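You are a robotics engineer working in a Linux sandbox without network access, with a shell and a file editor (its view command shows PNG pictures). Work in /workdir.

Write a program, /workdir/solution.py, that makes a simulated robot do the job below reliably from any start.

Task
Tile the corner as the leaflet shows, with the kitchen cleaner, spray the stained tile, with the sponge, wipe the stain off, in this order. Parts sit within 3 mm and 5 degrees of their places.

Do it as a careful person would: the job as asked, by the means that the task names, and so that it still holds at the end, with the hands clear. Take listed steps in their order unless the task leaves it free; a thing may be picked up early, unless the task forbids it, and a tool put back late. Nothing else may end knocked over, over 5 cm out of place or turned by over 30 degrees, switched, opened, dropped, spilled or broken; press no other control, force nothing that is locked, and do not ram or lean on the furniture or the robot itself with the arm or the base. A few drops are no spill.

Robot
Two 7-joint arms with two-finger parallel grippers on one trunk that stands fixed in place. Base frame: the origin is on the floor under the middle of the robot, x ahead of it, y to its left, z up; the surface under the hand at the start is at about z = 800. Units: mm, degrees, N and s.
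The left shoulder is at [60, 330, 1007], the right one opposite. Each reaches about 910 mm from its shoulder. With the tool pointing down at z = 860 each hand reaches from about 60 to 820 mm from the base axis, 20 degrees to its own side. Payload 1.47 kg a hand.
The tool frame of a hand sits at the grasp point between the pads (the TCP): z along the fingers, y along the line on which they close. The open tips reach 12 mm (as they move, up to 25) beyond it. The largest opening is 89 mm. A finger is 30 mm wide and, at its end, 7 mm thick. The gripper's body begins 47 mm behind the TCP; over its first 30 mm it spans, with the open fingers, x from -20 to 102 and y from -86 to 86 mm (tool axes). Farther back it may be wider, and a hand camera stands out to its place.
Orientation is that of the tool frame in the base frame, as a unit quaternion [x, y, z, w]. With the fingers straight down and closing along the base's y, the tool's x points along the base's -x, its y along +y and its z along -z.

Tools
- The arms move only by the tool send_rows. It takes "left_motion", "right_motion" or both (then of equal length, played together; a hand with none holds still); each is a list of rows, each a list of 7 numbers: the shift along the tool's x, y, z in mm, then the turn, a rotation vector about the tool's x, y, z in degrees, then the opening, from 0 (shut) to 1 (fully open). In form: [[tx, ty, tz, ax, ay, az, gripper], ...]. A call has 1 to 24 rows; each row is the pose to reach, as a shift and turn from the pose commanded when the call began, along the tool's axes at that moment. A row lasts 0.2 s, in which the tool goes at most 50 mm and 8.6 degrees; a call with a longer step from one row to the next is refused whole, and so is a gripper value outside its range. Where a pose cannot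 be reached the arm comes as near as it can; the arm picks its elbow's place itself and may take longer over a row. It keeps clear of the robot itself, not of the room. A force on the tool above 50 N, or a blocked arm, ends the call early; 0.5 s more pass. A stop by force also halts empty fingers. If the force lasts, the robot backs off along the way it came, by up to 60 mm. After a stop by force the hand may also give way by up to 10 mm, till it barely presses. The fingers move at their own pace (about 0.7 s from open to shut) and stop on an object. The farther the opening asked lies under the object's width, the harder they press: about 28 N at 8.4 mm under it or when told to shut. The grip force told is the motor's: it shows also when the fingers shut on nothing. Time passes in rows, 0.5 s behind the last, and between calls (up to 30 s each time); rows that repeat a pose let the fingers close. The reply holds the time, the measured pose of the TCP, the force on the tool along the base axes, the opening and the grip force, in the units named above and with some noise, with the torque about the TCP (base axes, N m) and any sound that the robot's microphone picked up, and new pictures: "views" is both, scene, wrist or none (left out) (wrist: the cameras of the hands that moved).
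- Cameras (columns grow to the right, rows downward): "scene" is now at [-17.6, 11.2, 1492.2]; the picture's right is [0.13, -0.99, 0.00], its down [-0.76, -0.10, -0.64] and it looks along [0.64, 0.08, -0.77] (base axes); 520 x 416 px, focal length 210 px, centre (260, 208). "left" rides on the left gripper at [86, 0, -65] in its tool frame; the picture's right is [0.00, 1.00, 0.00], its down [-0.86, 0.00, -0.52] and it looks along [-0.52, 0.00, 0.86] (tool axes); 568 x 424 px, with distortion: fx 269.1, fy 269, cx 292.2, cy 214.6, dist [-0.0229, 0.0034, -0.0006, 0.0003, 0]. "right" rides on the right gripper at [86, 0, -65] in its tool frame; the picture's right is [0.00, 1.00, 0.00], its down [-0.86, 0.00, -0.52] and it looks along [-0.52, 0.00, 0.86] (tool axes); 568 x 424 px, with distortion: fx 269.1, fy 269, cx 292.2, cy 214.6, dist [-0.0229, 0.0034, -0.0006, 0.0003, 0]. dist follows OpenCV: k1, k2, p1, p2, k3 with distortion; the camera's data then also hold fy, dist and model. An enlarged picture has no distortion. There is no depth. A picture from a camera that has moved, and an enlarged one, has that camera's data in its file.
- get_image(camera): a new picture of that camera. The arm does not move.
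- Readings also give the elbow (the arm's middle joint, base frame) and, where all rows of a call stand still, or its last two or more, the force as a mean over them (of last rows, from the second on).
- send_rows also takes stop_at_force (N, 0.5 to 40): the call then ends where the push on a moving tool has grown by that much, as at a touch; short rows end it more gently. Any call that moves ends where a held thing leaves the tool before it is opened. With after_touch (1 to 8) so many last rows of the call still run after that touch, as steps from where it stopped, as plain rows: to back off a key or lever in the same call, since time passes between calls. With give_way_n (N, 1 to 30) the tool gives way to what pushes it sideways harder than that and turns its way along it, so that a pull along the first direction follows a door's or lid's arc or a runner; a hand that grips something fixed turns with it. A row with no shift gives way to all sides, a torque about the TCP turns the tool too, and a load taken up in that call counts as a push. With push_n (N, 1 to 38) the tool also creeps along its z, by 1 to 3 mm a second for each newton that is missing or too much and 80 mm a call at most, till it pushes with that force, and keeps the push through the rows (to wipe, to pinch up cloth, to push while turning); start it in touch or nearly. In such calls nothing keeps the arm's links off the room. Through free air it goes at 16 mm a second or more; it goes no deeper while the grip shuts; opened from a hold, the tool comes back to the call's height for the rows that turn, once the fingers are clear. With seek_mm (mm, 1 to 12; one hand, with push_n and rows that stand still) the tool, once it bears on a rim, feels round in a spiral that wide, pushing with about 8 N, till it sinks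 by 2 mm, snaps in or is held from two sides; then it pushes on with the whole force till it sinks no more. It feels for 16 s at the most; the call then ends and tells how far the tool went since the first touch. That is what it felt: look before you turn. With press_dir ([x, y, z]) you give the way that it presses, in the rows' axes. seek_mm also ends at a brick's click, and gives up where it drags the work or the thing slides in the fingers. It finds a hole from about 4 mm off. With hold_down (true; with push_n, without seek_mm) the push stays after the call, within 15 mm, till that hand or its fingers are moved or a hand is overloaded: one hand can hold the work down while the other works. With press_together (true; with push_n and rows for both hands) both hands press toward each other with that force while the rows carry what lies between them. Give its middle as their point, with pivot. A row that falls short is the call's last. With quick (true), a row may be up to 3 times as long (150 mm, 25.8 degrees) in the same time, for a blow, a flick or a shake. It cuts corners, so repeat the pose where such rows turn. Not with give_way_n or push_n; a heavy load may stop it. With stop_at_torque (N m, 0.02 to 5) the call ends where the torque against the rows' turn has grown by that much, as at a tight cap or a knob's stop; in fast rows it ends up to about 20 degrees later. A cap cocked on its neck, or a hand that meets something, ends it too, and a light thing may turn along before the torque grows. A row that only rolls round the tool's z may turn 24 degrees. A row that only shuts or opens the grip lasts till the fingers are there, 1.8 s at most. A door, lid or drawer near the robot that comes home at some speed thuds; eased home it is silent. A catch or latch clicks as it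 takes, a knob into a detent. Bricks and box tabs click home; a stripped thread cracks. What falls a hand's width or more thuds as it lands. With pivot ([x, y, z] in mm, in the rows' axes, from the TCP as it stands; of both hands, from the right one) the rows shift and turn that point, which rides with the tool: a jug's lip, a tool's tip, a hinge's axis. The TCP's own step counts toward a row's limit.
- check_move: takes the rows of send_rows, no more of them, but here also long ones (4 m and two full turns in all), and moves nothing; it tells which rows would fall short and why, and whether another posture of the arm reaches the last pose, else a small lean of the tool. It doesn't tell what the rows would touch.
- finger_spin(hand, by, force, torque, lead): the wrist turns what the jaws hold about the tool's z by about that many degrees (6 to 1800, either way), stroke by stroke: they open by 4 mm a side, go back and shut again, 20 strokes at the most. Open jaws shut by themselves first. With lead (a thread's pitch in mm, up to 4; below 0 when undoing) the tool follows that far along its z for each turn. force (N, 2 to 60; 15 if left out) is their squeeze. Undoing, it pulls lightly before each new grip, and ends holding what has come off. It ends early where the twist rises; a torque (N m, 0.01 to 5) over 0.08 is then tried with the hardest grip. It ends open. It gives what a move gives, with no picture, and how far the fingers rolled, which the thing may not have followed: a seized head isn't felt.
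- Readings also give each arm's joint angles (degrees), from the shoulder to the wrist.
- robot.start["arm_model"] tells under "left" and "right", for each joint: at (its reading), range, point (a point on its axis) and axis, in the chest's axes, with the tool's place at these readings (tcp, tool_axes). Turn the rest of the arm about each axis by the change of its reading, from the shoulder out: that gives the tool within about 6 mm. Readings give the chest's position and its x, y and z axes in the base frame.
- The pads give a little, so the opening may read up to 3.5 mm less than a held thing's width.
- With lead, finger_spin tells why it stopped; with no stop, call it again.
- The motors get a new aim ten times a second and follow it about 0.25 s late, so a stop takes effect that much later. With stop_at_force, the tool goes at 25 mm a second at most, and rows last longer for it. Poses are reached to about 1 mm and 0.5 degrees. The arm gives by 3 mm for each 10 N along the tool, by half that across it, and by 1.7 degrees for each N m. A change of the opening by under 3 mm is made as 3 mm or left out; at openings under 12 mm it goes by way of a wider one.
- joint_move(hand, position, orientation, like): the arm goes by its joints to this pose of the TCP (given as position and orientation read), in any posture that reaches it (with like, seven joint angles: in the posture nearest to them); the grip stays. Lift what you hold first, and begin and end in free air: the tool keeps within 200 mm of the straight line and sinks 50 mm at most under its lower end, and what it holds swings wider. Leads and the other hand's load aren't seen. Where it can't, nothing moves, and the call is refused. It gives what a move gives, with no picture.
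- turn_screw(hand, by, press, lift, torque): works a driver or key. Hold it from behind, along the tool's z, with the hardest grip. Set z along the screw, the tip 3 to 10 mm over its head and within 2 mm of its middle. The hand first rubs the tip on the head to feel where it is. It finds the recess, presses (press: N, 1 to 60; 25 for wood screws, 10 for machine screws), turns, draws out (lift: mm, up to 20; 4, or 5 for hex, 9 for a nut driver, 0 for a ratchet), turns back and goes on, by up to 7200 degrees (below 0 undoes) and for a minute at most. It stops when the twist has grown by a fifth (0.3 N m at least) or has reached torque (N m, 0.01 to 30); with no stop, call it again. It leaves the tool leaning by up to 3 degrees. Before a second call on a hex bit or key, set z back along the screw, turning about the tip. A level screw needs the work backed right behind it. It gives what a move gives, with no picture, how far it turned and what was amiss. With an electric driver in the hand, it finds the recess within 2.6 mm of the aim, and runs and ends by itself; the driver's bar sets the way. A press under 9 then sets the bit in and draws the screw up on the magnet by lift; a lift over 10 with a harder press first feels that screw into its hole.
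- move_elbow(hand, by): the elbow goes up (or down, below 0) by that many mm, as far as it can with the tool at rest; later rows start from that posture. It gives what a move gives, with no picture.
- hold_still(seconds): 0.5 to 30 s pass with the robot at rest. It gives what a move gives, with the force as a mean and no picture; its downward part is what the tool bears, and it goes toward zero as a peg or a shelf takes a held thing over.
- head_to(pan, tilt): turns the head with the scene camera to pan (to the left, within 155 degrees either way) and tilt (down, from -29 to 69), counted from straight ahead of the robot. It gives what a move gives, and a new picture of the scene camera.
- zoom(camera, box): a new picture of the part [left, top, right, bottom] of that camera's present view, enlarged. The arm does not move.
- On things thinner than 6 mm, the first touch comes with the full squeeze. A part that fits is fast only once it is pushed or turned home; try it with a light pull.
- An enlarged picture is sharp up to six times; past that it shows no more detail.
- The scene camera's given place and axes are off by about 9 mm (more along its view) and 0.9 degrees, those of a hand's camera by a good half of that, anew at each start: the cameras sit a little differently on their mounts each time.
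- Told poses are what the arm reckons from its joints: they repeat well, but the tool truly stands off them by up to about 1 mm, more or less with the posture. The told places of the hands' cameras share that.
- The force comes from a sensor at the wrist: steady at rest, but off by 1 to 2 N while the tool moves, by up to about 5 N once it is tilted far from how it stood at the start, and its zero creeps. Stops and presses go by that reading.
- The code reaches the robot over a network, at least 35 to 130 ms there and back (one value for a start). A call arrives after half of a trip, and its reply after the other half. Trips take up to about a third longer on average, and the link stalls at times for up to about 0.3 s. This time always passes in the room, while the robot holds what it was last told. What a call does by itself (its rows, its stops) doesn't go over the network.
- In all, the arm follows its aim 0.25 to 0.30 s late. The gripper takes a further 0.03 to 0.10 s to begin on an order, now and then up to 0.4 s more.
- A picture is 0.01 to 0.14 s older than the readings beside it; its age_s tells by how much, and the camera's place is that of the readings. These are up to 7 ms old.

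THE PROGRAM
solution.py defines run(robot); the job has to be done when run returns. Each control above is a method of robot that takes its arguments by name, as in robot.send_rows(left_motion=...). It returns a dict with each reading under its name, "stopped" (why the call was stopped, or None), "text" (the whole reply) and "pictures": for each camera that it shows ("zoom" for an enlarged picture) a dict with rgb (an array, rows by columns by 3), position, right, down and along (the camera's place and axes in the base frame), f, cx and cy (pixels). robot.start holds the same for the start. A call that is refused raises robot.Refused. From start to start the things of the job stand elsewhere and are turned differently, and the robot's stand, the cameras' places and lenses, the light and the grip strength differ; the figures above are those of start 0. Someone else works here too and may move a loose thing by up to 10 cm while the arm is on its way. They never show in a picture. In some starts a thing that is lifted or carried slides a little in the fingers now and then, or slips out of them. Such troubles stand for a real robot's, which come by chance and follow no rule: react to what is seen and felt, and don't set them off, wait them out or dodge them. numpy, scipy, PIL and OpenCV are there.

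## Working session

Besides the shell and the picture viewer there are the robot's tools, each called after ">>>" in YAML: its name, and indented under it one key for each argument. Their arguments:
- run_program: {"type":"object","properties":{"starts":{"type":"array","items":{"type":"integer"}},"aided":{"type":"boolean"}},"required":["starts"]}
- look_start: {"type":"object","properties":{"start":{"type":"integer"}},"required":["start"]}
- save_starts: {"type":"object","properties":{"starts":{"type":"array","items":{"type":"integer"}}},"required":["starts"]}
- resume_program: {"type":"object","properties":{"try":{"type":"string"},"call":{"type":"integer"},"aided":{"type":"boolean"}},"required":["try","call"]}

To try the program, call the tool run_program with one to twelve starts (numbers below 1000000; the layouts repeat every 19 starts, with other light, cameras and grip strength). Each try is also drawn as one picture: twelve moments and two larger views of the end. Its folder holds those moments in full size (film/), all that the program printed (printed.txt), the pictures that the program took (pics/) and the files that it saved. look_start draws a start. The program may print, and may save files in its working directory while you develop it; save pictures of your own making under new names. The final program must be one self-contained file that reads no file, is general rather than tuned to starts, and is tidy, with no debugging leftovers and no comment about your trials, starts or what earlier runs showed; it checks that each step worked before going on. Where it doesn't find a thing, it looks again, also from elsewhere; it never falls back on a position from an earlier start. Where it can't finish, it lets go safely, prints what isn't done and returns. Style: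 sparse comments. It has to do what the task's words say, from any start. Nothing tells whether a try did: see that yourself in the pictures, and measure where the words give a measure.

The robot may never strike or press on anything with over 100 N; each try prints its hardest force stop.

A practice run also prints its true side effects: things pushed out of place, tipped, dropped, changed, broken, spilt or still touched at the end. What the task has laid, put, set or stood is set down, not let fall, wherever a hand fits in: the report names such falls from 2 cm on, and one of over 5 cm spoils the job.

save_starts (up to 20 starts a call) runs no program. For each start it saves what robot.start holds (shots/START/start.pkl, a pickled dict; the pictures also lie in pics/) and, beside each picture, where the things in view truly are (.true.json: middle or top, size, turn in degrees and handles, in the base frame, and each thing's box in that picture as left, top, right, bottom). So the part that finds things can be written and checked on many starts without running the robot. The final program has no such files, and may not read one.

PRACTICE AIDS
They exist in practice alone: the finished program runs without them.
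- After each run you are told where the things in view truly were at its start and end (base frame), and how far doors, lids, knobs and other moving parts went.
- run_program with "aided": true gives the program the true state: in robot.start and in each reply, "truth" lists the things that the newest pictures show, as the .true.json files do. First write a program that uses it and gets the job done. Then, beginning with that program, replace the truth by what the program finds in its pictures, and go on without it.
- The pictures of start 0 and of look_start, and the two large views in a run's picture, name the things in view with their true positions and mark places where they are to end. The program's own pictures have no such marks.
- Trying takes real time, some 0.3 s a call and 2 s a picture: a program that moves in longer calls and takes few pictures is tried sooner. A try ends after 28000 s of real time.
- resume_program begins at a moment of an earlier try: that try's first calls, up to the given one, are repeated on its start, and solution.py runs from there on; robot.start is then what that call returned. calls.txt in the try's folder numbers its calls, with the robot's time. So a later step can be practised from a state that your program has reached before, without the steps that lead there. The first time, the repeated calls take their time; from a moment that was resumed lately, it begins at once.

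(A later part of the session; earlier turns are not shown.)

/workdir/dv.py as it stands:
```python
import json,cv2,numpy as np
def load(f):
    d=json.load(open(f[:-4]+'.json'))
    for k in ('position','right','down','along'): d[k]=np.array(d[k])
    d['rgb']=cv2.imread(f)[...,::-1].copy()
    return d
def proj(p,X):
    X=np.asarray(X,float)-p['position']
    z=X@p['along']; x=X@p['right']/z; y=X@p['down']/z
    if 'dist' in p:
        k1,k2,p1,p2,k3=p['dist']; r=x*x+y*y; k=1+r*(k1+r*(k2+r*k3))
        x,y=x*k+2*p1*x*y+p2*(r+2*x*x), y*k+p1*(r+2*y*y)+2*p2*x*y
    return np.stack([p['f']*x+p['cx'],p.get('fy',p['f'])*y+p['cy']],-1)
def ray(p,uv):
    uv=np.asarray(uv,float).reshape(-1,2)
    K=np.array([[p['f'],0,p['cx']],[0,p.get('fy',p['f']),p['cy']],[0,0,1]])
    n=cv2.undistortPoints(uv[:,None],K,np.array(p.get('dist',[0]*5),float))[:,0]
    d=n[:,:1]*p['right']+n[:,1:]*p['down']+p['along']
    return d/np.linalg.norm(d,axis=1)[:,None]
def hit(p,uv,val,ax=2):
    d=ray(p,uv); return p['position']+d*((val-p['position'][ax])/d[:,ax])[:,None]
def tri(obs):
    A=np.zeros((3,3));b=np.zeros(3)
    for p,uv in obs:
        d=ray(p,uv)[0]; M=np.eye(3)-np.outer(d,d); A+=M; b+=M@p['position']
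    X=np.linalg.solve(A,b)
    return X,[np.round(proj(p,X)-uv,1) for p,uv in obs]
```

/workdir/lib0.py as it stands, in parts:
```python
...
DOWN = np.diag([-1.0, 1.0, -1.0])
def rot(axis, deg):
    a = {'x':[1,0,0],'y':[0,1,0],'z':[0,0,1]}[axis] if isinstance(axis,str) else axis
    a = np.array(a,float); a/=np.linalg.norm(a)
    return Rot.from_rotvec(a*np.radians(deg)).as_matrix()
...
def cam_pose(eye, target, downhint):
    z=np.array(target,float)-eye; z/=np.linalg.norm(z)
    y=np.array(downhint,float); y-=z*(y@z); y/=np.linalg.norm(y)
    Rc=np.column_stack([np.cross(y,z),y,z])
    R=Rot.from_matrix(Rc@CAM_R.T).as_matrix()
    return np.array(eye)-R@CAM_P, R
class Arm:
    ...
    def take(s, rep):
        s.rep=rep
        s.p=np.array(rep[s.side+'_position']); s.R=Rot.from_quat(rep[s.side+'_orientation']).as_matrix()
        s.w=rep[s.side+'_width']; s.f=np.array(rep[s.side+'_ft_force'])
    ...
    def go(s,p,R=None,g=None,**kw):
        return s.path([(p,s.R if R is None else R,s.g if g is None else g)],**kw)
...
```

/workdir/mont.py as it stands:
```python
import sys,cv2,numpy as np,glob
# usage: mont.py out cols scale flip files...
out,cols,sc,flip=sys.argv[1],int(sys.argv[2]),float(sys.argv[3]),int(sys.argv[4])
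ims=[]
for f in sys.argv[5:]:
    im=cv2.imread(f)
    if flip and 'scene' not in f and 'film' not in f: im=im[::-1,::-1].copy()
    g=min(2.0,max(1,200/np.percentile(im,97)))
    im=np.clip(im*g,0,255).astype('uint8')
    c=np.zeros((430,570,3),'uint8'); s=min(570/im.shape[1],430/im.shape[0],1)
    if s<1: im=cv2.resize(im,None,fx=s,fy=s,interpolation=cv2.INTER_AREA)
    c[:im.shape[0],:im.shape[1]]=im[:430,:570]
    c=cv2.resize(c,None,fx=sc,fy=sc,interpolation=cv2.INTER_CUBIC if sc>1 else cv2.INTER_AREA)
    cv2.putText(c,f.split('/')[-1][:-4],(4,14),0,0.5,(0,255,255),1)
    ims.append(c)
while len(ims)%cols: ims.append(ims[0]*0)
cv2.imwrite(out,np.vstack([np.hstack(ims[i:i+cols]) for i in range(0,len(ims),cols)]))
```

```bash
cd /workdir; cat > ex.py <<'EOF'
def run(robot):
    R=Arm(robot,'right'); L=Arm(robot,'left')
    L.go([330,330,1150],DOWN)
    def look(A,eye,tg,hint,zooms=()):
        p,Q=cam_pose(np.array(eye,float),tg,hint)
        A.go(p,Q)
        rep=robot.get_image(camera=A.side); print(p.round(),A.p,A.rep[A.side+'_joint angles'])
        for b in zooms: robot.zoom(camera=A.side,box=b)
    c=[[184,140,384,290]]
    two=[[100,130,300,280],[280,130,480,280]]
    look(R,[400,10,1100],[410,10,830],[1,0,0],two)
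    look(R,[250,-60,1040],[420,-60,830],[1,0,0],two)
    look(R,[464,-100,1070],[464,-100,830],[1,0,0],two)
    look(R,[464,130,1070],[464,130,830],[1,0,0],two)
    look(R,[400,150,1070],[410,40,830],[0,-1,0],c)
    look(R,[400,-160,1090],[410,-60,830],[0,1,0],two)
    look(R,[400,-160,1070],[400,-160,830],[1,0,0],c)
    look(R,[180,-160,960],[350,-160,840],[1,0,0],c)
    look(R,[230,-100,1000],[420,-100,840],[1,0,0],c)
EOF
cat lib0.py ex.py > solution.py
```

```text
(no output)
```

>>> run_program:
  starts: [10]

```text
start 10: the program ran to its end; ended at 30 s after 34 calls; force stops 0; side effects: none; picture: runs/005_start10/film.png
truly, at the start (base frame, mm): white floor tile middle [285.0, 285.0, 824.0], turned 0.0 degrees; white floor tile middle [258.0, 155.0, 824.0], turned -90.0 degrees; white floor tile middle [258.0, -139.0, 824.0], turned -90.0 degrees; white floor tile middle [258.0, -286.0, 824.0], turned -90.0 degrees; grey floor tile middle [432.0, 265.0, 824.0], turned 0.0 degrees; grey floor tile middle [432.0, 335.0, 824.0], turned 0.0 degrees; grey floor tile middle [258.0, 8.0, 824.0], turned -90.0 degrees; skirting tile middle [479.0, -286.0, 863.0], turned -90.0 degrees; stained tile middle [335.0, -286.0, 863.0], turned -90.0 degrees; skirting tile middle [383.0, -286.0, 863.0], turned -90.0 degrees; skirting tile middle [431.0, -286.0, 863.0], turned -90.0 degrees; kitchen cleaner middle [841.0, -432.0, 935.0], turned 151.0 degrees; sponge middle [655.0, -316.0, 816.0]; corner panel middle [406.0, 10.0, 873.0], turned -90.0 degrees; tiling board middle [355.0, -10.0, 816.0], turned -90.0 degrees; blue nozzle middle [728.0, 23.0, 1068.0], turned to 0.0 degrees (shut 0.0, open 90.0)
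truly, at the end (base frame, mm): white floor tile middle [285.0, 285.0, 824.0], turned 0.0 degrees; white floor tile middle [258.0, 155.0, 824.0], turned -90.0 degrees; white floor tile middle [258.0, -139.0, 824.0], turned -90.0 degrees; white floor tile middle [258.0, -286.0, 824.0], turned -90.0 degrees; grey floor tile middle [432.0, 265.0, 824.0], turned 0.0 degrees; grey floor tile middle [432.0, 335.0, 824.0], turned 0.0 degrees; grey floor tile middle [258.0, 8.0, 824.0], turned -90.0 degrees; skirting tile middle [479.0, -286.0, 863.0], turned -90.0 degrees; stained tile middle [335.0, -286.0, 863.0], turned -90.0 degrees; skirting tile middle [383.0, -286.0, 863.0], turned -90.0 degrees; skirting tile middle [431.0, -286.0, 863.0], turned -90.0 degrees; kitchen cleaner middle [841.0, -432.0, 935.0], turned 151.0 degrees; sponge middle [655.0, -316.0, 816.0]; tiling board middle [355.0, -10.0, 816.0], turned -90.0 degrees; corner panel middle [406.0, 10.0, 873.0], turned -90.0 degrees; plastic tray middle [710.0, -90.0, 826.0], turned -90.0 degrees
truly, parts that move: blue nozzle turns from 0 (shut) to 90 (open) degrees: 0 at the start, 0 to 0 on the way, 0 at the end
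[ 444.   10. 1002.] [ 443.8   10.1 1002.1] [64.8, 37.2, -49.4, 70.4, 37.1, 111.3, -160.0]
[344. -60. 988.] [343.9 -59.1 986.8] [95.8, -27.9, -42.8, 133.8, -27.7, 65.3, -112.7]
[ 504. -100.  970.] [ 503.8 -101.1  971.6] [54.2, 41.9, -53.0, 70.9, 35.0, 113.1, -175.3]
[504. 130. 970.] [504.2  44.9 970.9] [38.2, 64.2, -35.9, 20.0, 48.8, 126.1, -146.9]
[403.  72. 996.] [404.   72.3 994.1] [120.4, 27.7, -84.6, 105.8, 33.6, 68.4, -64.0]
[ 403.  -87. 1011.] [ 403.2  -86.9 1010.8] [116.6, 66.5, -114.3, 112.9, 48.5, 98.2, 84.1]
[ 440. -160.  970.] [ 440.  -159.3  969.9] [76.3, 68.6, -102.2, 91.6, 54.5, 129.6, 154.1]
[ 285. -160.  935.] [ 285.5 -160.   934.8] [159.9, 101.5, -123.1, 164.0, 63.2, 85.6, 174.6]
[ 332. -100.  966.] [ 307.1 -132.3  949. ] [151.1, 94.1, -123.0, 155.2, 63.6, 85.5, 173.2]
```

```bash
cd /workdir; d=runs/005_start10/pics; ls $d/*.png | xargs -n1 basename | tr '\n' ' '; python3 mont.py v/a.png 3 1.0 1 $(ls $d/*zoom.png)
```

```text
000_left.png 000_right.png 000_scene.png 003_right.png 004_zoom.png 005_zoom.png 008_right.png 009_zoom.png 010_zoom.png 012_right.png 013_zoom.png 014_zoom.png 016_right.png 017_zoom.png 018_zoom.png 021_right.png 022_zoom.png 026_right.png 027_zoom.png 028_zoom.png 030_right.png 031_zoom.png 034_right.png 035_zoom.png 037_right.png 038_zoom.png 
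```

View /workdir/v/a.png

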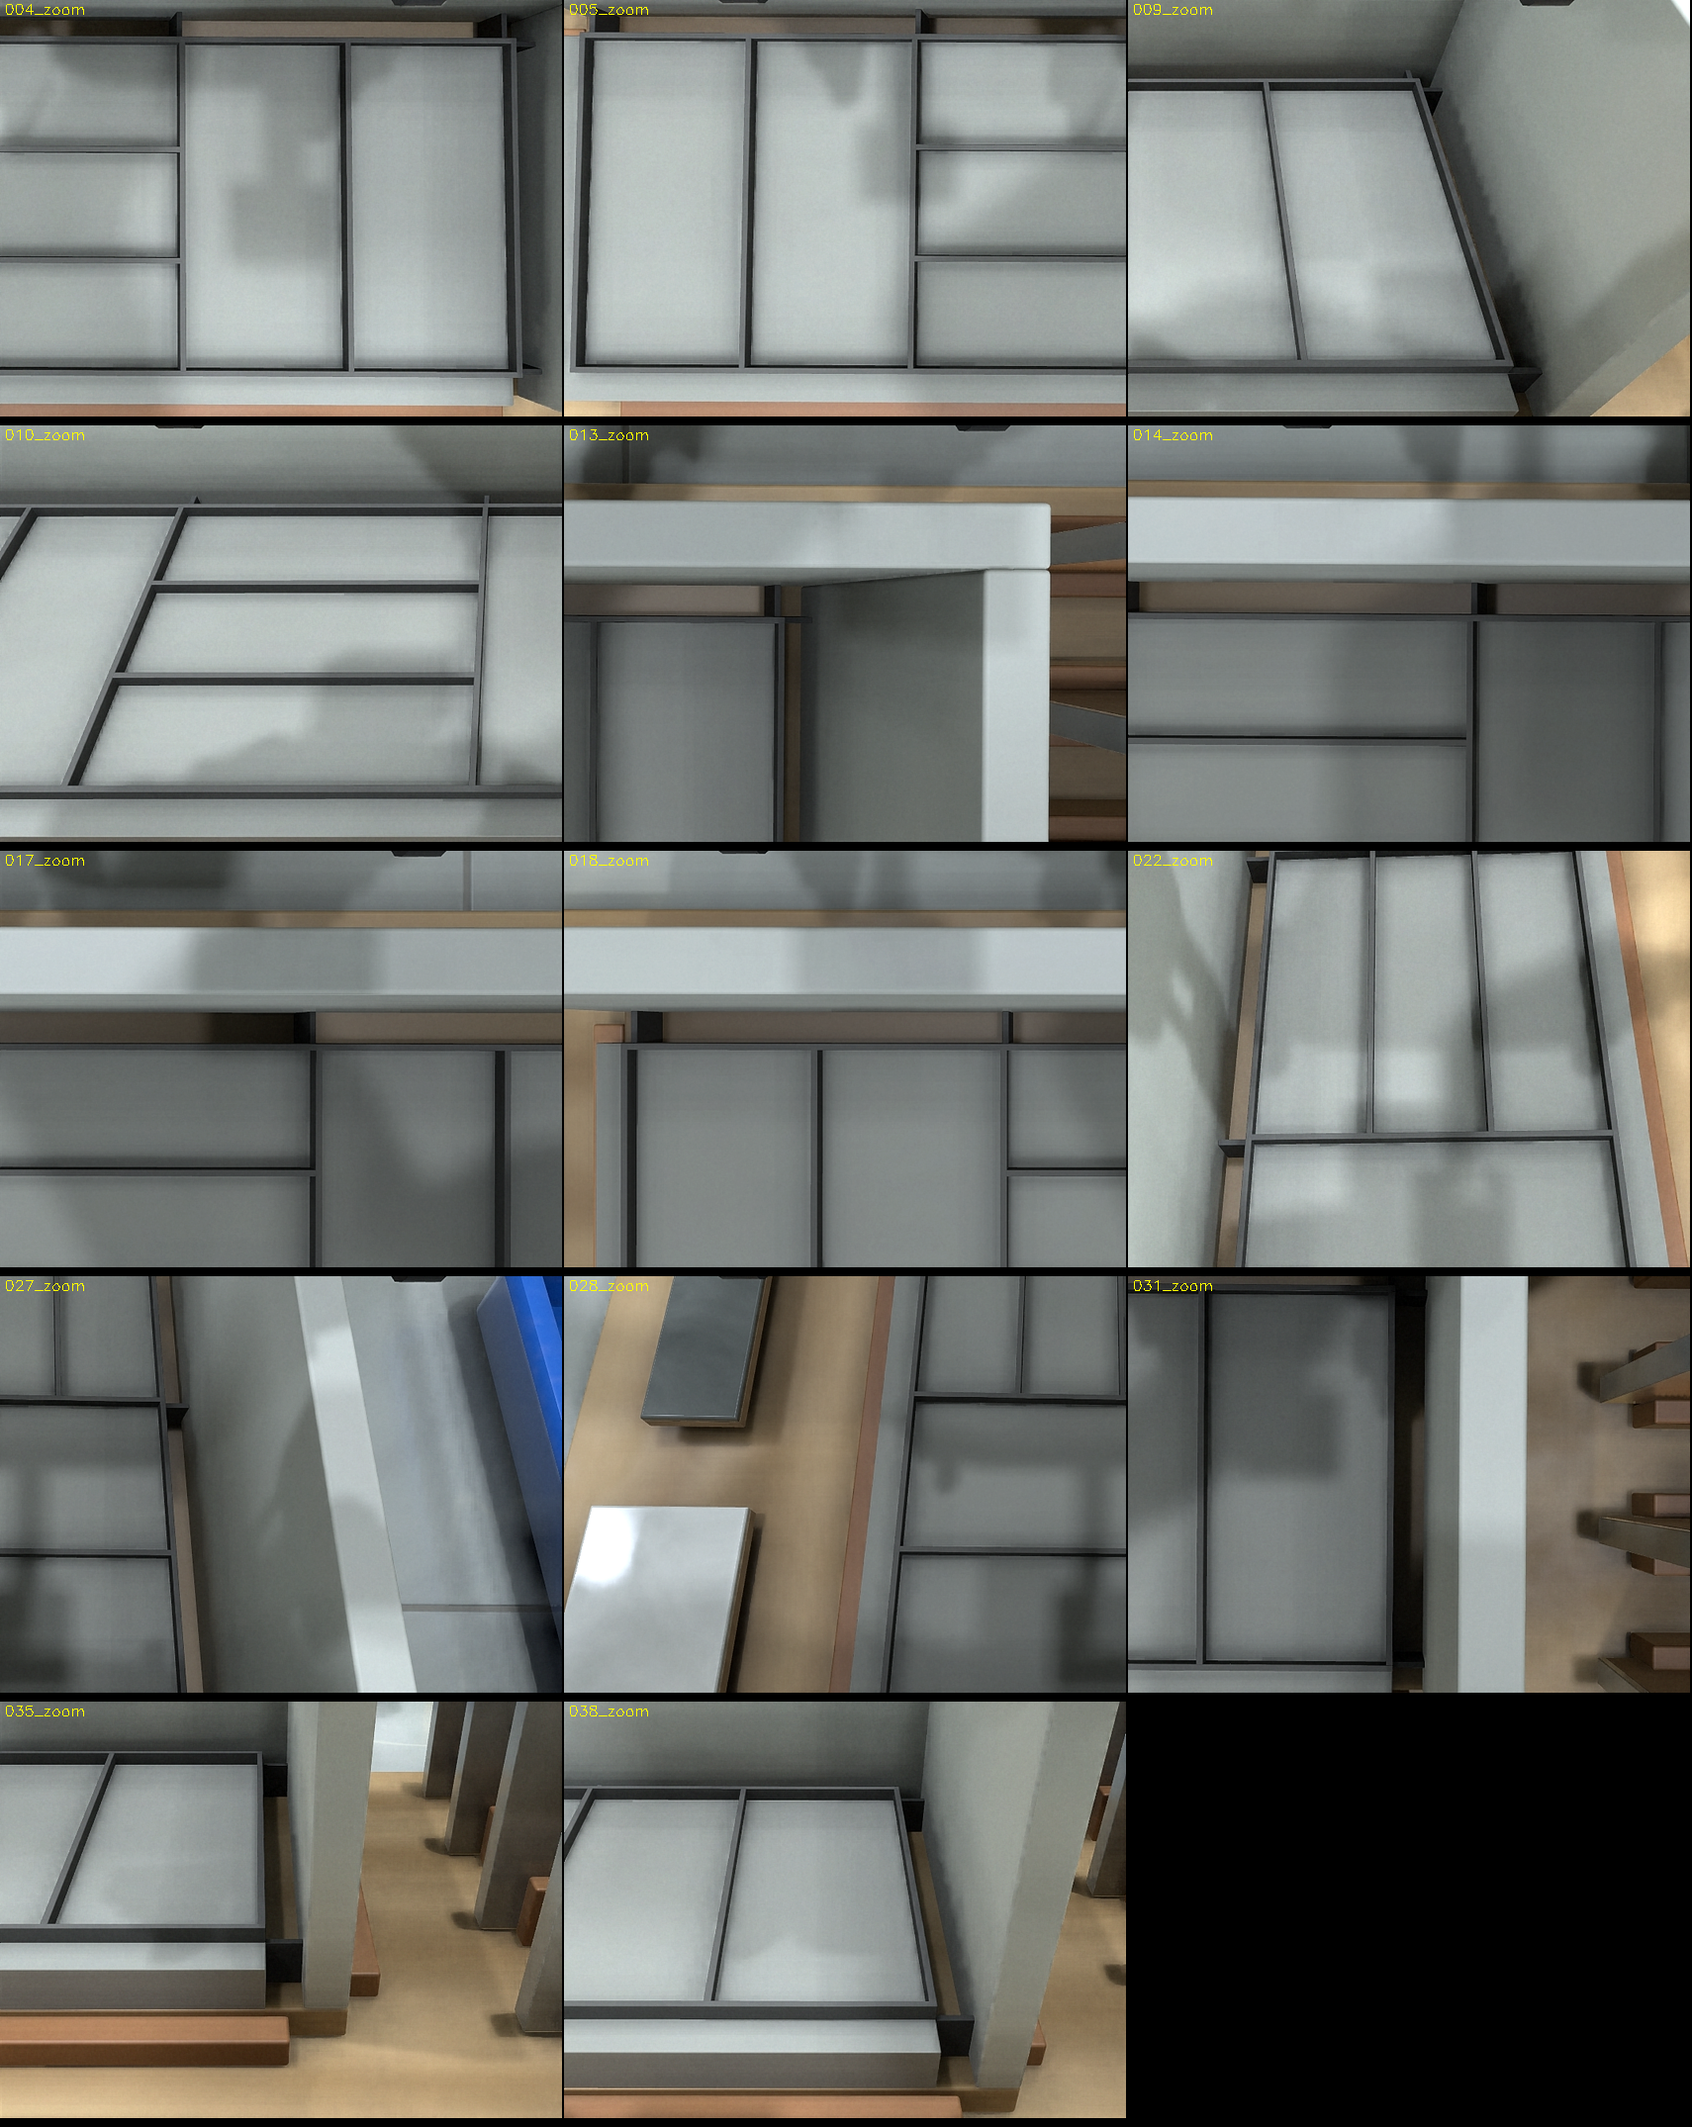

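```bash
cd /workdir; cat > geo.py <<'EOF'
from dv import *
import glob,sys
from scipy.spatial.transform import Rotation as Rot
from scipy.optimize import least_squares
from scipy.ndimage import map_coordinates, gaussian_filter
np.set_printoptions(precision=2,suppress=True,linewidth=150)
def fix(p,c):
    R=np.column_stack([p['right'],p['down'],p['along']]); R2=R@Rot.from_rotvec(np.radians(c[3:6])).as_matrix()
    q=dict(p); q['position']=p['position']+R@c[:3]; q['right'],q['down'],q['along']=R2.T
    return q
names='x0 y0 P t h zf wx wy wt wz'.split()
g0=np.array([406.,15.5,116,2,5,831,469.5,-169.5,12,936])
def boxes(g):
    x0,y0,P,t,h,zf,wx,wy,wt,wz=g; B=[]
    for k in (-1.5,-1,-.5,.5,1,1.5): B.append([x0-P/2,x0+P/2,y0+k*P-t/2,y0+k*P+t/2,zf,zf+h])
    for k in (-.5,.5): B.append([x0+k*P-t/2,x0+k*P+t/2,y0-1.5*P,y0+1.5*P,zf,zf+h])
    for k in (-1/6,1/6): B.append([x0+k*P-t/2,x0+k*P+t/2,y0-.5*P,y0+.5*P,zf,zf+h])
    B.append([wx,wx+wt,wy-wt,201.5,816,wz]); B.append([330.5,wx,wy-wt,wy,816,wz])
    return np.array(B)
def samples(B,eye):
    S=[]
    for i,b in enumerate(B):
        ax=0 if b[1]-b[0]<b[3]-b[2] else 1
        for side in (0,1):
            if i==0 and side==0 or i==7 and side==1: continue
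            vis=(eye[ax]-b[2*ax+side])*(2*side-1)>0
            n=int((b[3-2*ax]-b[2-2*ax])/5)
            for t in np.linspace(.04,.96,n): S.append((i,ax,side,0 if vis and i<10 else 1,t))
    return np.array(S)
def pts(B,S):
    i,ax,side,top=S[:,:4].T.astype(int); t=S[:,4]; X=np.zeros((len(S),3)); r=np.arange(len(S))
    X[r,ax]=B[i,2*ax+side]; X[r,1-ax]=B[i,2-2*ax]*(1-t)+B[i,3-2*ax]*t; X[:,2]=B[i,4+top]
    D=np.zeros_like(X); D[r,1-ax]=1; N=np.zeros_like(X); N[r,ax]=2*side-1
    return X,D,N
def hidden(B,X,eye):
    d=eye-X; o=X+d/np.linalg.norm(d,axis=1)[:,None]*0.3
    lo=(B[None,:,0::2]-o[:,None])/d[:,None]; hi=(B[None,:,1::2]-o[:,None])/d[:,None]
    a=np.minimum(lo,hi).max(2); b=np.maximum(lo,hi).min(2)
    return ((a<b)&(b>0)&(a<1))
def measure(p,B,mm):
    S=samples(B,p['position']); X,D,N=pts(B,S)
    H=hidden(B,X+N*.2,p['position']).any(1)|hidden(B,X+N*.2+D*3,p['position']).any(1)|hidden(B,X+N*.2-D*3,p['position']).any(1)
    u=proj(p,X); d=proj(p,X+D)-u; sc=p['f']/((X-p['position'])@p['along']); d/=np.linalg.norm(d,axis=1)[:,None]; n=d[:,::-1]*[1,-1]
    n*=np.sign(((proj(p,X+N)-u)*n).sum(1))[:,None]
    h,w=p['rgb'].shape[:2]; ok=~H&(u>8).all(1)&(u<[w-8,h-8]).all(1)&(sc>0)
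    if 'dist' in p: ok&=(u[:,1]<260)
    S,u,n,d,sc=S[ok],u[ok],n[ok],d[ok],sc[ok]
    if not len(S): return S,u,n,sc
    ts=np.linspace(-1,1,41); off=ts[None]*np.maximum(mm*sc,2)[:,None]
    def val(o): return np.mean([map_coordinates(p['g'],(u[:,None]+o[...,None]*n[:,None]+k*d[:,None]).transpose(2,0,1)[::-1],order=1,mode='nearest') for k in (-2,0,2)],0)
    G=(val(off+.7)-val(off-.7))*np.where(S[:,0]<10,1,-1)[:,None]
    k=G.argmax(1).clip(1,39); r=np.arange(len(S)); a,b,c=G[r,k-1],G[r,k],G[r,k+1]
    o=off[r,k]+np.clip(.5*(a-c)/(a-2*b+c-1e-6),-1,1)*(off[:,1]-off[:,0])
    ok=(b>6)&(b>=a)&(b>=c)
    return S[ok],(u+o[:,None]*n)[ok],n[ok],sc[ok]
if __name__=='__main__':
    P=[load(f) for f in sorted(glob.glob('runs/005_start10/pics/*.png'))[3:]]
    for p in P: p['g']=gaussian_filter(p['rgb'].astype(float).mean(2),.7)
    c=np.zeros(6); g=g0.copy()
    for mm,free in ((9,2),(7,2),(5,2),(3,6),(2,10),(1.5,10),(1.2,10)):
        M=[measure(fix(p,c),boxes(g),mm) for p in P]
        def res(v):
            gg=g.copy(); gg[:free]=v[6:]; B=boxes(gg)
            return np.concatenate([((proj(fix(p,v[:6]),pts(B,S)[0])-u)*n).sum(1)/sc for p,(S,u,n,sc) in zip(P,M) if len(S)])
        s=least_squares(res,np.r_[c,g[:free]],loss='soft_l1',f_scale=.4); c=s.x[:6]; g[:free]=s.x[6:]
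        print(mm,c,dict(zip(names,g.round(2).tolist())),len(s.fun),np.median(abs(s.fun)))
    # per-picture shifts
    M=[measure(fix(p,c),boxes(g),2) for p in P]
    for p,(S,u,n,sc) in zip(P,M):
        if len(S)<30: continue
        s=least_squares(lambda v:((proj(fix(p,c),pts(boxes(g),S)[0]+v)-u)*n).sum(1)/sc,np.zeros(3),loss='soft_l1',f_scale=.3)
        print(p['position'],round(p['f']),s.x,len(S),np.median(abs(s.fun)).round(2))
    np.save('c10.npy',c)
EOF
python3 geo.py
```

```text
9 [ 3.79  0.83  6.45  0.79 -0.16 -0.52] {'x0': 400.16, 'y0': 15.25, 'P': 116.0, 't': 2.0, 'h': 5.0, 'zf': 831.0, 'wx': 469.5, 'wy': -169.5, 'wt': 12.0, 'wz': 936.0} 6159 0.9509699273918382
7 [ 4.    0.82  6.53  0.81 -0.16 -0.53] {'x0': 400.03, 'y0': 15.4, 'P': 116.0, 't': 2.0, 'h': 5.0, 'zf': 831.0, 'wx': 469.5, 'wy': -169.5, 'wt': 12.0, 'wz': 936.0} 6295 0.9167481251418201
5 [ 3.97  0.8   6.55  0.8  -0.16 -0.52] {'x0': 400.03, 'y0': 15.39, 'P': 116.0, 't': 2.0, 'h': 5.0, 'zf': 831.0, 'wx': 469.5, 'wy': -169.5, 'wt': 12.0, 'wz': 936.0} 6291 0.922916538759459
3 [ 4.54 -0.41  2.44  0.28 -0.26 -0.3 ] {'x0': 400.15, 'y0': 15.76, 'P': 116.14, 't': 1.24, 'h': 3.43, 'zf': 835.27, 'wx': 469.5, 'wy': -169.5, 'wt': 12.0, 'wz': 936.0} 6186 0.3776034799704935
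2 [ 4.76 -0.74  3.16  0.23 -0.29 -0.32] {'x0': 400.18, 'y0': 15.71, 'P': 115.98, 't': 1.22, 'h': 3.4, 'zf': 834.94, 'wx': 469.3, 'wy': -168.88, 'wt': 11.7, 'wz': 935.71} 6339 0.3412856679692928
1.5 [ 4.76 -0.7   3.23  0.24 -0.29 -0.32] {'x0': 400.2, 'y0': 15.7, 'P': 115.97, 't': 1.31, 'h': 3.27, 'zf': 834.98, 'wx': 469.33, 'wy': -168.87, 'wt': 11.69, 'wz': 935.64} 6240 0.3311763830745771
1.2 [ 4.77 -0.54  3.23  0.26 -0.29 -0.32] {'x0': 400.2, 'y0': 15.69, 'P': 115.94, 't': 1.43, 'h': 3.14, 'zf': 835.12, 'wx': 469.43, 'wy': -168.87, 'wt': 11.7, 'wz': 935.48} 6172 0.3167669225933194
[ 399.6    9.8 1100.2] 269 [ 0.01 -0.11 -0.27] 446 0.24
[ 399.3    9.8 1099.7] 746 [-0.08  0.46 -0.5 ] 259 0.41
[ 399.1    9.9 1099.6] 746 [-0.36  0.55 -0.85] 297 0.33
[ 249.   -60.  1038.9] 269 [-0.79 -0.19  0.68] 516 0.24
[ 248.9  -60.5 1038.9] 746 [-1.44  0.96  2.05] 129 0.25
[ 249.4  -59.9 1039.3] 746 [-0.66 -0.28  1.31] 294 0.22
[ 463.1 -101.4 1071.6] 269 [0.13 0.05 0.06] 596 0.25
[ 463.1 -101.4 1071.6] 746 [0.18 0.86 1.2 ] 97 0.17
[ 463.1 -101.4 1071.6] 746 [ 0.37  0.16 -2.06] 174 0.5
[ 463.1   45.2 1070.3] 269 [-0.13 -0.08  0.07] 654 0.26
[ 463.3   45.  1069.9] 746 [0.34 0.09 0.06] 162 0.34
[ 463.4   44.7 1070. ] 746 [0.2  0.03 0.21] 162 0.31
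[ 400.4  150.7 1067.9] 269 [-0.21 -0.1  -0.38] 351 0.42
[ 400.3  150.7 1067.9] 752 [-0.25 -0.19 -1.65] 229 0.41
[ 400.4 -160.5 1089.6] 269 [ 0.19 -0.19 -0.32] 305 0.19
[ 400.4 -160.7 1089.7] 746 [-0.4  -0.43  0.17] 132 0.17
[ 400.5 -160.8 1089.7] 746 [ 0.5  -0.01 -0.94] 139 0.44
[ 399.6 -159.1 1070.4] 269 [ 0.04  0.13 -0.27] 341 0.25
[ 399.6 -159.  1070.5] 752 [ 0.18  0.09 -1.77] 139 0.38
[ 180.2 -159.9  958.9] 269 [-0.67 -0.46  0.72] 285 0.35
[ 180.3 -159.9  959. ] 752 [-2.44 -1.17  2.03] 108 0.41
[ 203.2 -131.9  977.5] 269 [ 0.42  0.14 -0.35] 398 0.26
[ 203.2 -131.9  977.4] 752 [ 0.77  0.24 -0.51] 134 0.2
```

```bash
cd /workdir; cat > geo2.py <<'EOF'
from geo import *
P=[load(f) for f in sorted(glob.glob('runs/005_start10/pics/*.png'))[3:]]
for p in P: p['g']=gaussian_filter(p['rgb'].astype(float).mean(2),.7)
c=np.load('c10.npy'); g=np.array([400.2,15.7,116,2,4,835,469.4,-169,12,936])
du=np.zeros(2)
def f2(p,c,du):
    q=fix(p,c); q['cx']+=du[0]; q['cy']+=du[1]; return q
for use in ('all','zoom'):
  Q=P if use=='all' else [p for p in P if 'dist' not in p]
  for mm in (2,1.5,1.2):
    M=[measure(f2(p,c,du),boxes(g),mm) for p in Q]
    def res(v):
        B=boxes(v[8:])
        return np.concatenate([((proj(f2(p,v[:6],v[6:8]),pts(B,S)[0])-u)*n).sum(1)/sc for p,(S,u,n,sc) in zip(Q,M) if len(S)]+[(v[6:8]-du)*(100 if use=='zoom' else 0)])
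    s=least_squares(res,np.r_[c,du,g],loss='soft_l1',f_scale=.3); c=s.x[:6]; du=s.x[6:8]; g=s.x[8:]
    print(mm,c,du,dict(zip(names,g.round(2).tolist())),len(s.fun),np.median(abs(s.fun)))
ims=[]
for k in (1,4,22,7):
    p=f2(P[k],c,du); S,u,n,sc=measure(p,boxes(g),1.5); im=cv2.resize(p['rgb'][...,::-1],None,fx=1.5,fy=1.5)[:630,:850].copy(); im=np.clip(im*1.5,0,255).astype('uint8')
    for a in proj(p,pts(boxes(g),S)[0]): cv2.circle(im,tuple(((a+.5)*1.5-.5).round().astype(int)),1,(0,0,255),-1)
    for a in u: cv2.circle(im,tuple(((a+.5)*1.5-.5).round().astype(int)),0,(0,255,0),-1)
    ims.append(im)
cv2.imwrite('v/a.png',np.vstack([np.hstack(ims[:2]),np.hstack(ims[2:])]))
EOF
python3 geo2.py
```

```text
2 [ 4.59 -0.79  3.36  0.26 -0.31 -0.34] [-0.38 -0.23] {'x0': 400.2, 'y0': 15.68, 'P': 115.95, 't': 1.31, 'h': 3.25, 'zf': 834.94, 'wx': 469.27, 'wy': -168.88, 'wt': 11.69, 'wz': 935.64} 6213 0.3172879816532297
1.5 [ 4.58 -0.78  3.39  0.26 -0.31 -0.33] [-0.41 -0.23] {'x0': 400.21, 'y0': 15.69, 'P': 115.93, 't': 1.34, 'h': 3.2, 'zf': 834.95, 'wx': 469.27, 'wy': -168.87, 'wt': 11.68, 'wz': 935.62} 6242 0.3141660621961357
1.2 [ 4.53 -0.68  3.4   0.26 -0.31 -0.33] [-0.44 -0.14] {'x0': 400.18, 'y0': 15.68, 'P': 115.91, 't': 1.47, 'h': 3.03, 'zf': 835.08, 'wx': 469.33, 'wy': -168.89, 'wt': 11.69, 'wz': 935.53} 6168 0.3009783804968619
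2 [ 5.22 -1.3   2.6   0.12 -0.42 -0.36] [-0.44 -0.14] {'x0': 400.24, 'y0': 15.96, 'P': 116.13, 't': 0.83, 'h': 2.94, 'zf': 834.88, 'wx': 469.15, 'wy': -168.28, 'wt': 11.83, 'wz': 935.75} 2443 0.3427614328594622
1.5 [ 5.22 -1.26  2.72  0.13 -0.42 -0.36] [-0.44 -0.14] {'x0': 400.28, 'y0': 15.94, 'P': 116.14, 't': 0.78, 'h': 3.06, 'zf': 834.78, 'wx': 469.16, 'wy': -168.27, 'wt': 11.84, 'wz': 935.58} 2448 0.3260943517382368
1.2 [ 5.32 -1.    3.05  0.19 -0.44 -0.38] [-0.44 -0.14] {'x0': 400.4, 'y0': 15.88, 'P': 116.1, 't': 0.73, 'h': 3.19, 'zf': 834.62, 'wx': 469.3, 'wy': -168.26, 'wt': 11.86, 'wz': 935.03} 2349 0.29027063212288545
```

View /workdir/v/a.png

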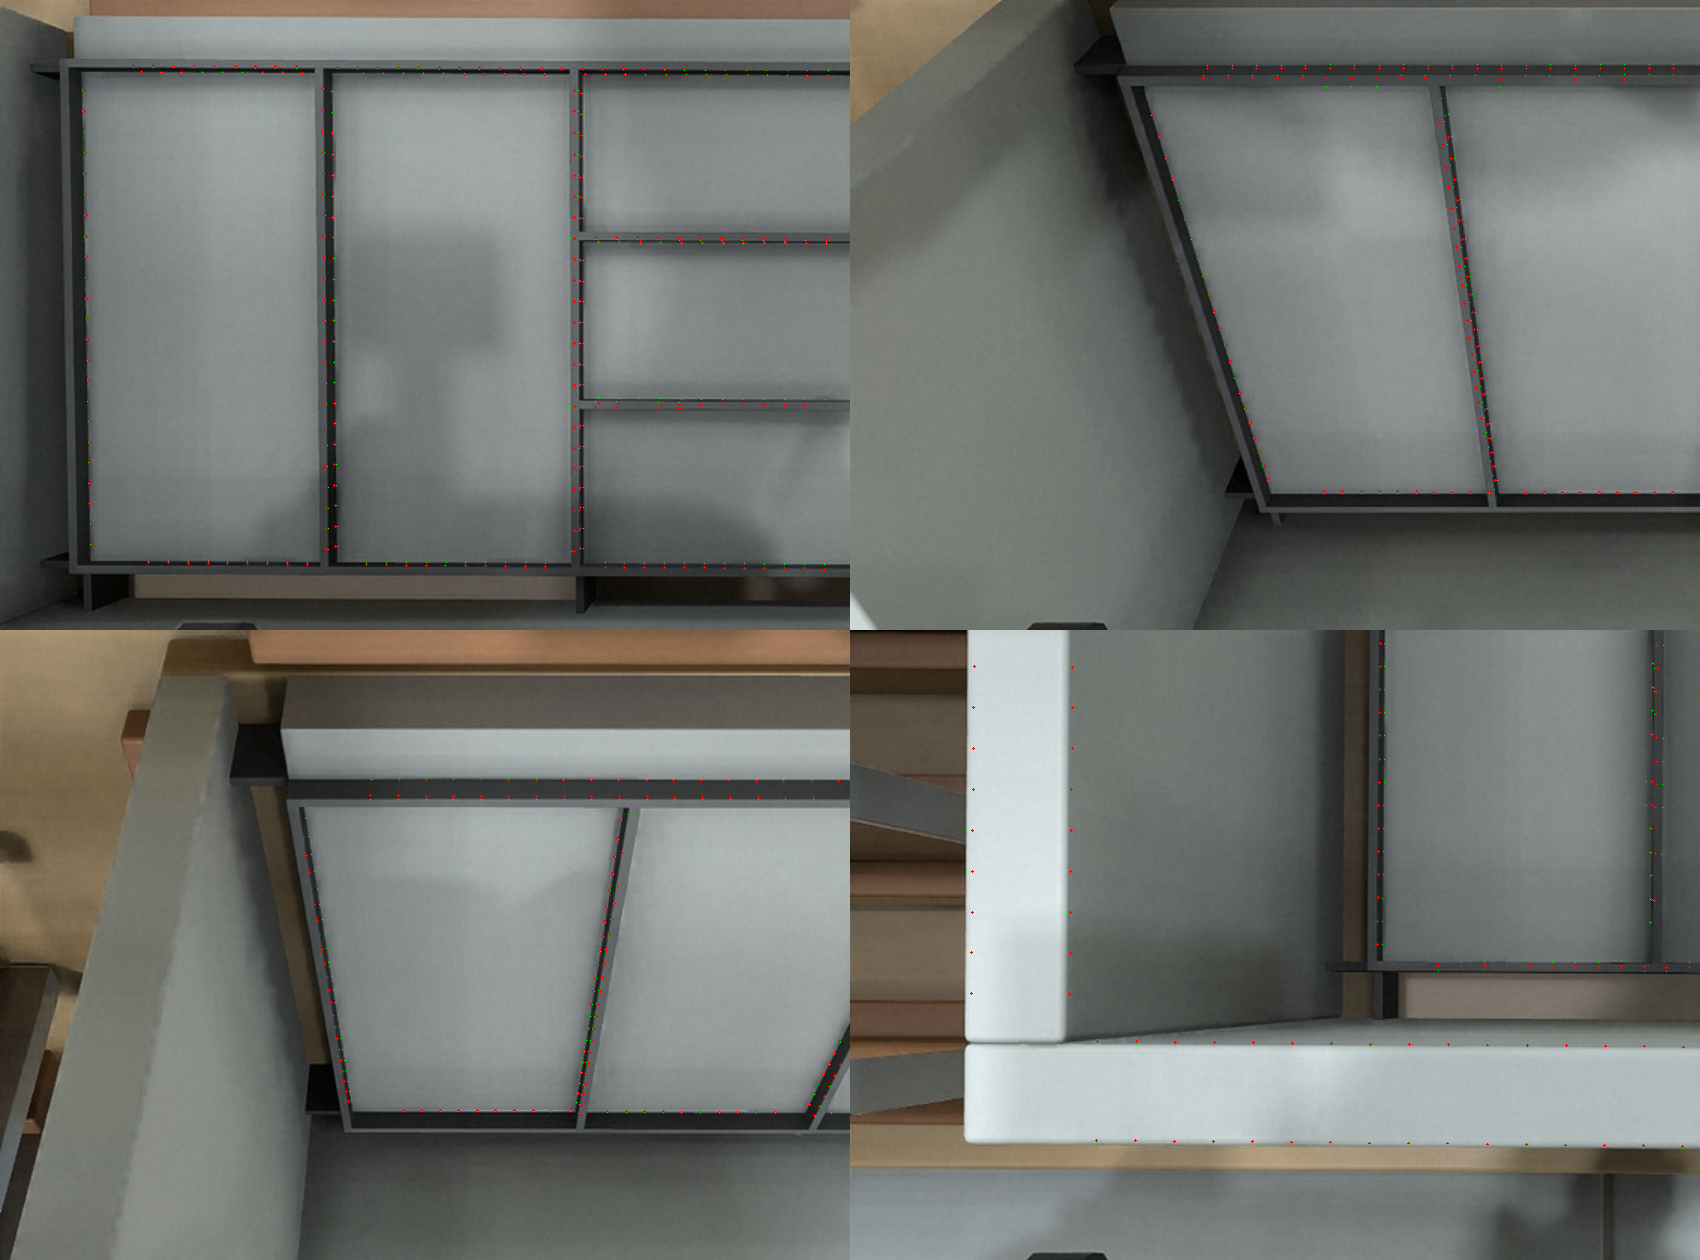

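```bash
cd /workdir; cat > ex.py <<'EOF'
np.set_printoptions(precision=2,suppress=True)
def tip(w): return 12+np.sqrt(55**2-(35.465-(88.9-w)/2)**2)-42.04
def run(robot):
    R=Arm(robot,'right'); L=Arm(robot,'left')
    L.go([330,330,1150],DOWN)
    x0,y0=400.2,15.7
    def touch(d,name,f=3):
        rep=R.go(R.p+d,step=2,stop_at_force=f) if np.linalg.norm(d)<48 else R.go(R.p+d,step=5,stop_at_force=f)
        print(name,R.p,R.w,'tip',R.p+R.R[:,2]*tip(R.w),R.f,rep['clock'])
        return rep
    R.go([x0,y0-58,1000],DOWN)
    for w,y in ((0,-87),(36,-87+4),(55,-58),(89,-58)):
        R.go([x0,y0+y,900],DOWN,w/89); R.go([x0,y0+y,875],DOWN)
        rep=touch([0,0,-40],f'floor {w}')
        if w==0:
            print(rep['text'])
            rep=robot.send_rows(right_motion=[[0,0,0,0,0,0,0]]*3,views='none'); print(rep['text']); R.take(rep)
        R.go(R.p+[0,0,25])
    R.go([x0,y0-58,890],DOWN,0); R.go([x0,y0-58,875],DOWN); touch([0,0,-40],'rib')
    R.go([x0,y0-58,1000],DOWN,0); R.go([475,y0-58,1000],DOWN,0); R.go([475,y0-58,975],DOWN,0); touch([0,0,-40],'walltop')
    R.go([475,y0-58,1000],DOWN,0); R.go([x0,y0-20,1000],DOWN,0)
    for w,tl in ((42,0),(42,15),(42,25),(42,32),(0,15),(61,0)):
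        Q=rot('y',-tl)@rot('z',90)@DOWN
        t=np.array([385,y0,846+(w/2+7)*np.sin(np.radians(tl))]); p=t-Q[:,2]*tip(w)
        R.go(p+[0,0,100*(tl==0 and w==42)],Q,w/89); R.go(p,Q); print(R.rep['right_joint angles'])
        touch([80,0,0],f'wall {w} {tl}'); R.go(R.p+[-40,0,15])
    # positioning
    tg=R.p+[0,0,40]; R.go(tg); print('err',R.p-tg)
    for d in ([.3,0,0],[.3,0,0],[.3,0,0],[-.3,0,0],[-.3,0,0],[-.3,0,0],[0,.3,0],[0,.3,0],[0,-.3,0],[0,-.3,0],[0,0,0],[0,0,-1],[0,0,1]):
        p=R.p; rep=robot.send_rows(right_motion=[[*(R.R.T@d),0,0,0,R.g]],views='none'); R.take(rep); print(d,R.p-p,R.p-tg)
EOF
cat lib0.py ex.py > solution.py
```

```text
(no output)
```

>>> run_program:
  starts: [10]
  aided: true

```text
start 10: the program ran to its end; ended at 86 s after 66 calls; force stops 0; side effects: none; picture: runs/006_start10/film.png
truly, at the start (base frame, mm): white floor tile middle [285.0, 285.0, 824.0], turned 0.0 degrees; white floor tile middle [258.0, 155.0, 824.0], turned -90.0 degrees; white floor tile middle [258.0, -139.0, 824.0], turned -90.0 degrees; white floor tile middle [258.0, -286.0, 824.0], turned -90.0 degrees; grey floor tile middle [432.0, 265.0, 824.0], turned 0.0 degrees; grey floor tile middle [432.0, 335.0, 824.0], turned 0.0 degrees; grey floor tile middle [258.0, 8.0, 824.0], turned -90.0 degrees; skirting tile middle [479.0, -286.0, 863.0], turned -90.0 degrees; stained tile middle [335.0, -286.0, 863.0], turned -90.0 degrees; skirting tile middle [383.0, -286.0, 863.0], turned -90.0 degrees; skirting tile middle [431.0, -286.0, 863.0], turned -90.0 degrees; kitchen cleaner middle [841.0, -432.0, 935.0], turned 151.0 degrees; sponge middle [655.0, -316.0, 816.0]; corner panel middle [406.0, 10.0, 873.0], turned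 -90.0 degrees; tiling board middle [355.0, -10.0, 816.0], turned -90.0 degrees; blue nozzle middle [728.0, 23.0, 1068.0], turned to 0.0 degrees (shut 0.0, open 90.0)
truly, at the end (base frame, mm): white floor tile middle [285.0, 285.0, 824.0], turned 0.0 degrees; white floor tile middle [258.0, 155.0, 824.0], turned -90.0 degrees; white floor tile middle [258.0, -139.0, 824.0], turned -90.0 degrees; white floor tile middle [258.0, -286.0, 824.0], turned -90.0 degrees; grey floor tile middle [432.0, 265.0, 824.0], turned 0.0 degrees; grey floor tile middle [432.0, 335.0, 824.0], turned 0.0 degrees; grey floor tile middle [258.0, 8.0, 824.0], turned -90.0 degrees; skirting tile middle [479.0, -286.0, 863.0], turned -90.0 degrees; stained tile middle [335.0, -286.0, 863.0], turned -90.0 degrees; skirting tile middle [383.0, -286.0, 863.0], turned -90.0 degrees; skirting tile middle [431.0, -286.0, 863.0], turned -90.0 degrees; kitchen cleaner middle [841.0, -432.0, 935.0], turned 151.0 degrees; sponge middle [655.0, -316.0, 816.0]; corner panel middle [406.0, 10.0, 873.0], turned -90.0 degrees; tiling board middle [355.0, -10.0, 816.0], turned -90.0 degrees; measuring jug middle [675.0, 150.0, 872.0], turned 110.0 degrees
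truly, parts that move: blue nozzle turns from 0 (shut) to 90 (open) degrees: 0 at the start, 0 to 0 on the way, 0 at the end
 now lies on the row's line, as far along as the tool got
walltop [474.3 -42.2 960.6] 0.0 tip [474.4  -42.35 936.38] [-0.1 -0.2  0.5] 38.0
[156.8, -86.7, -75.5, 117.4, -80.2, 101.7, -174.0]
STOP right stopped in row 4 (right hand): the arm was blocked (forearm on something outside); the commanded pose is now the measured one
wall 42 0 [397.6  11.8 871.5] 42.2 tip [397.97  11.56 847.89] [ 0.1 -0.4  0. ] 47.1
[155.9, -83.7, -75.0, 127.1, -90.4, 101.7, -167.5]
STOP right stopped in row 9 (right hand): the force on the tool changed by as much as was asked; the commanded pose now lies on the row's line, as far along as the tool got
wall 42 15 [415.7  15.7 876.5] 42.2 tip [421.82  15.66 853.7 ] [-0.4 -0.6  0.9] 52.5
[155.8, -80.1, -75.8, 133.1, -96.9, 101.8, -162.9]
STOP right stopped in row 13 (right hand): the force on the tool changed by as much as was asked; the commanded pose now lies on the row's line, as far along as the tool got
wall 42 25 [430.8  14.9 879.1] 42.2 tip [440.81  14.83 857.72] [-1.2 -0.4 -0.1] 58.4
[156.4, -76.5, -77.1, 136.7, -101.0, 101.9, -158.1]
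STOP right stopped in row 14 (right hand): the force on the tool changed by as much as was asked; the commanded pose now lies on the row's line, as far along as the tool got
wall 42 32 [431.2  15.2 879.9] 42.2 tip [443.78  15.03 859.92] [-0.8 -0.6  0.3] 64.4
[154.8, -82.1, -76.4, 127.9, -90.1, 99.0, -167.5]
STOP right stopped in row 12 (right hand): the force on the tool changed by as much as was asked; the commanded pose now lies on the row's line, as far along as the tool got
wall 0 15 [429.6  14.8 871.1] 0.0 tip [435.95  14.89 847.73] [-0.2 -0.1  0. ] 70.2
[156.3, -85.9, -76.4, 117.6, -79.8, 100.1, -174.8]
STOP right stopped in row 3 (right hand): the arm was blocked (forearm on something outside); the commanded pose is now the measured one
wall 61 0 [391.9  14.9 867.9] 61.2 tip [391.9   14.9  847.37] [-0.9 -0.7  0.3] 74.2
err [-0.3  0.4  0.7]
[0.3, 0, 0] [ 0.1 -0.2 -0.4] [-0.2  0.2  0.3]
[0.3, 0, 0] [ 0.7  0.7 -0.1] [0.5 0.9 0.2]
[0.3, 0, 0] [ 0.  -0.1  0.1] [0.5 0.8 0.3]
[-0.3, 0, 0] [ 0.   0.  -0.1] [0.5 0.8 0.2]
[-0.3, 0, 0] [0.  0.  0.1] [0.5 0.8 0.3]
[-0.3, 0, 0] [-1.  -0.5 -0.2] [-0.5  0.3  0.1]
[0, 0.3, 0] [0. 0. 0.] [-0.5  0.3  0.1]
[0, 0.3, 0] [0. 0. 0.] [-0.5  0.3  0.1]
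[0, -0.3, 0] [0. 0. 0.] [-0.5  0.3  0.1]
[0, -0.3, 0] [ 0.   0.  -0.1] [-0.5  0.3  0. ]
[0, 0, 0] [0.  0.  0.1] [-0.5  0.3  0.1]
[0, 0, -1] [ 0.2  0.  -0.8] [-0.3  0.3 -0.7]
[0, 0, 1] [0.  0.1 1. ] [-0.3  0.4  0.3]
```

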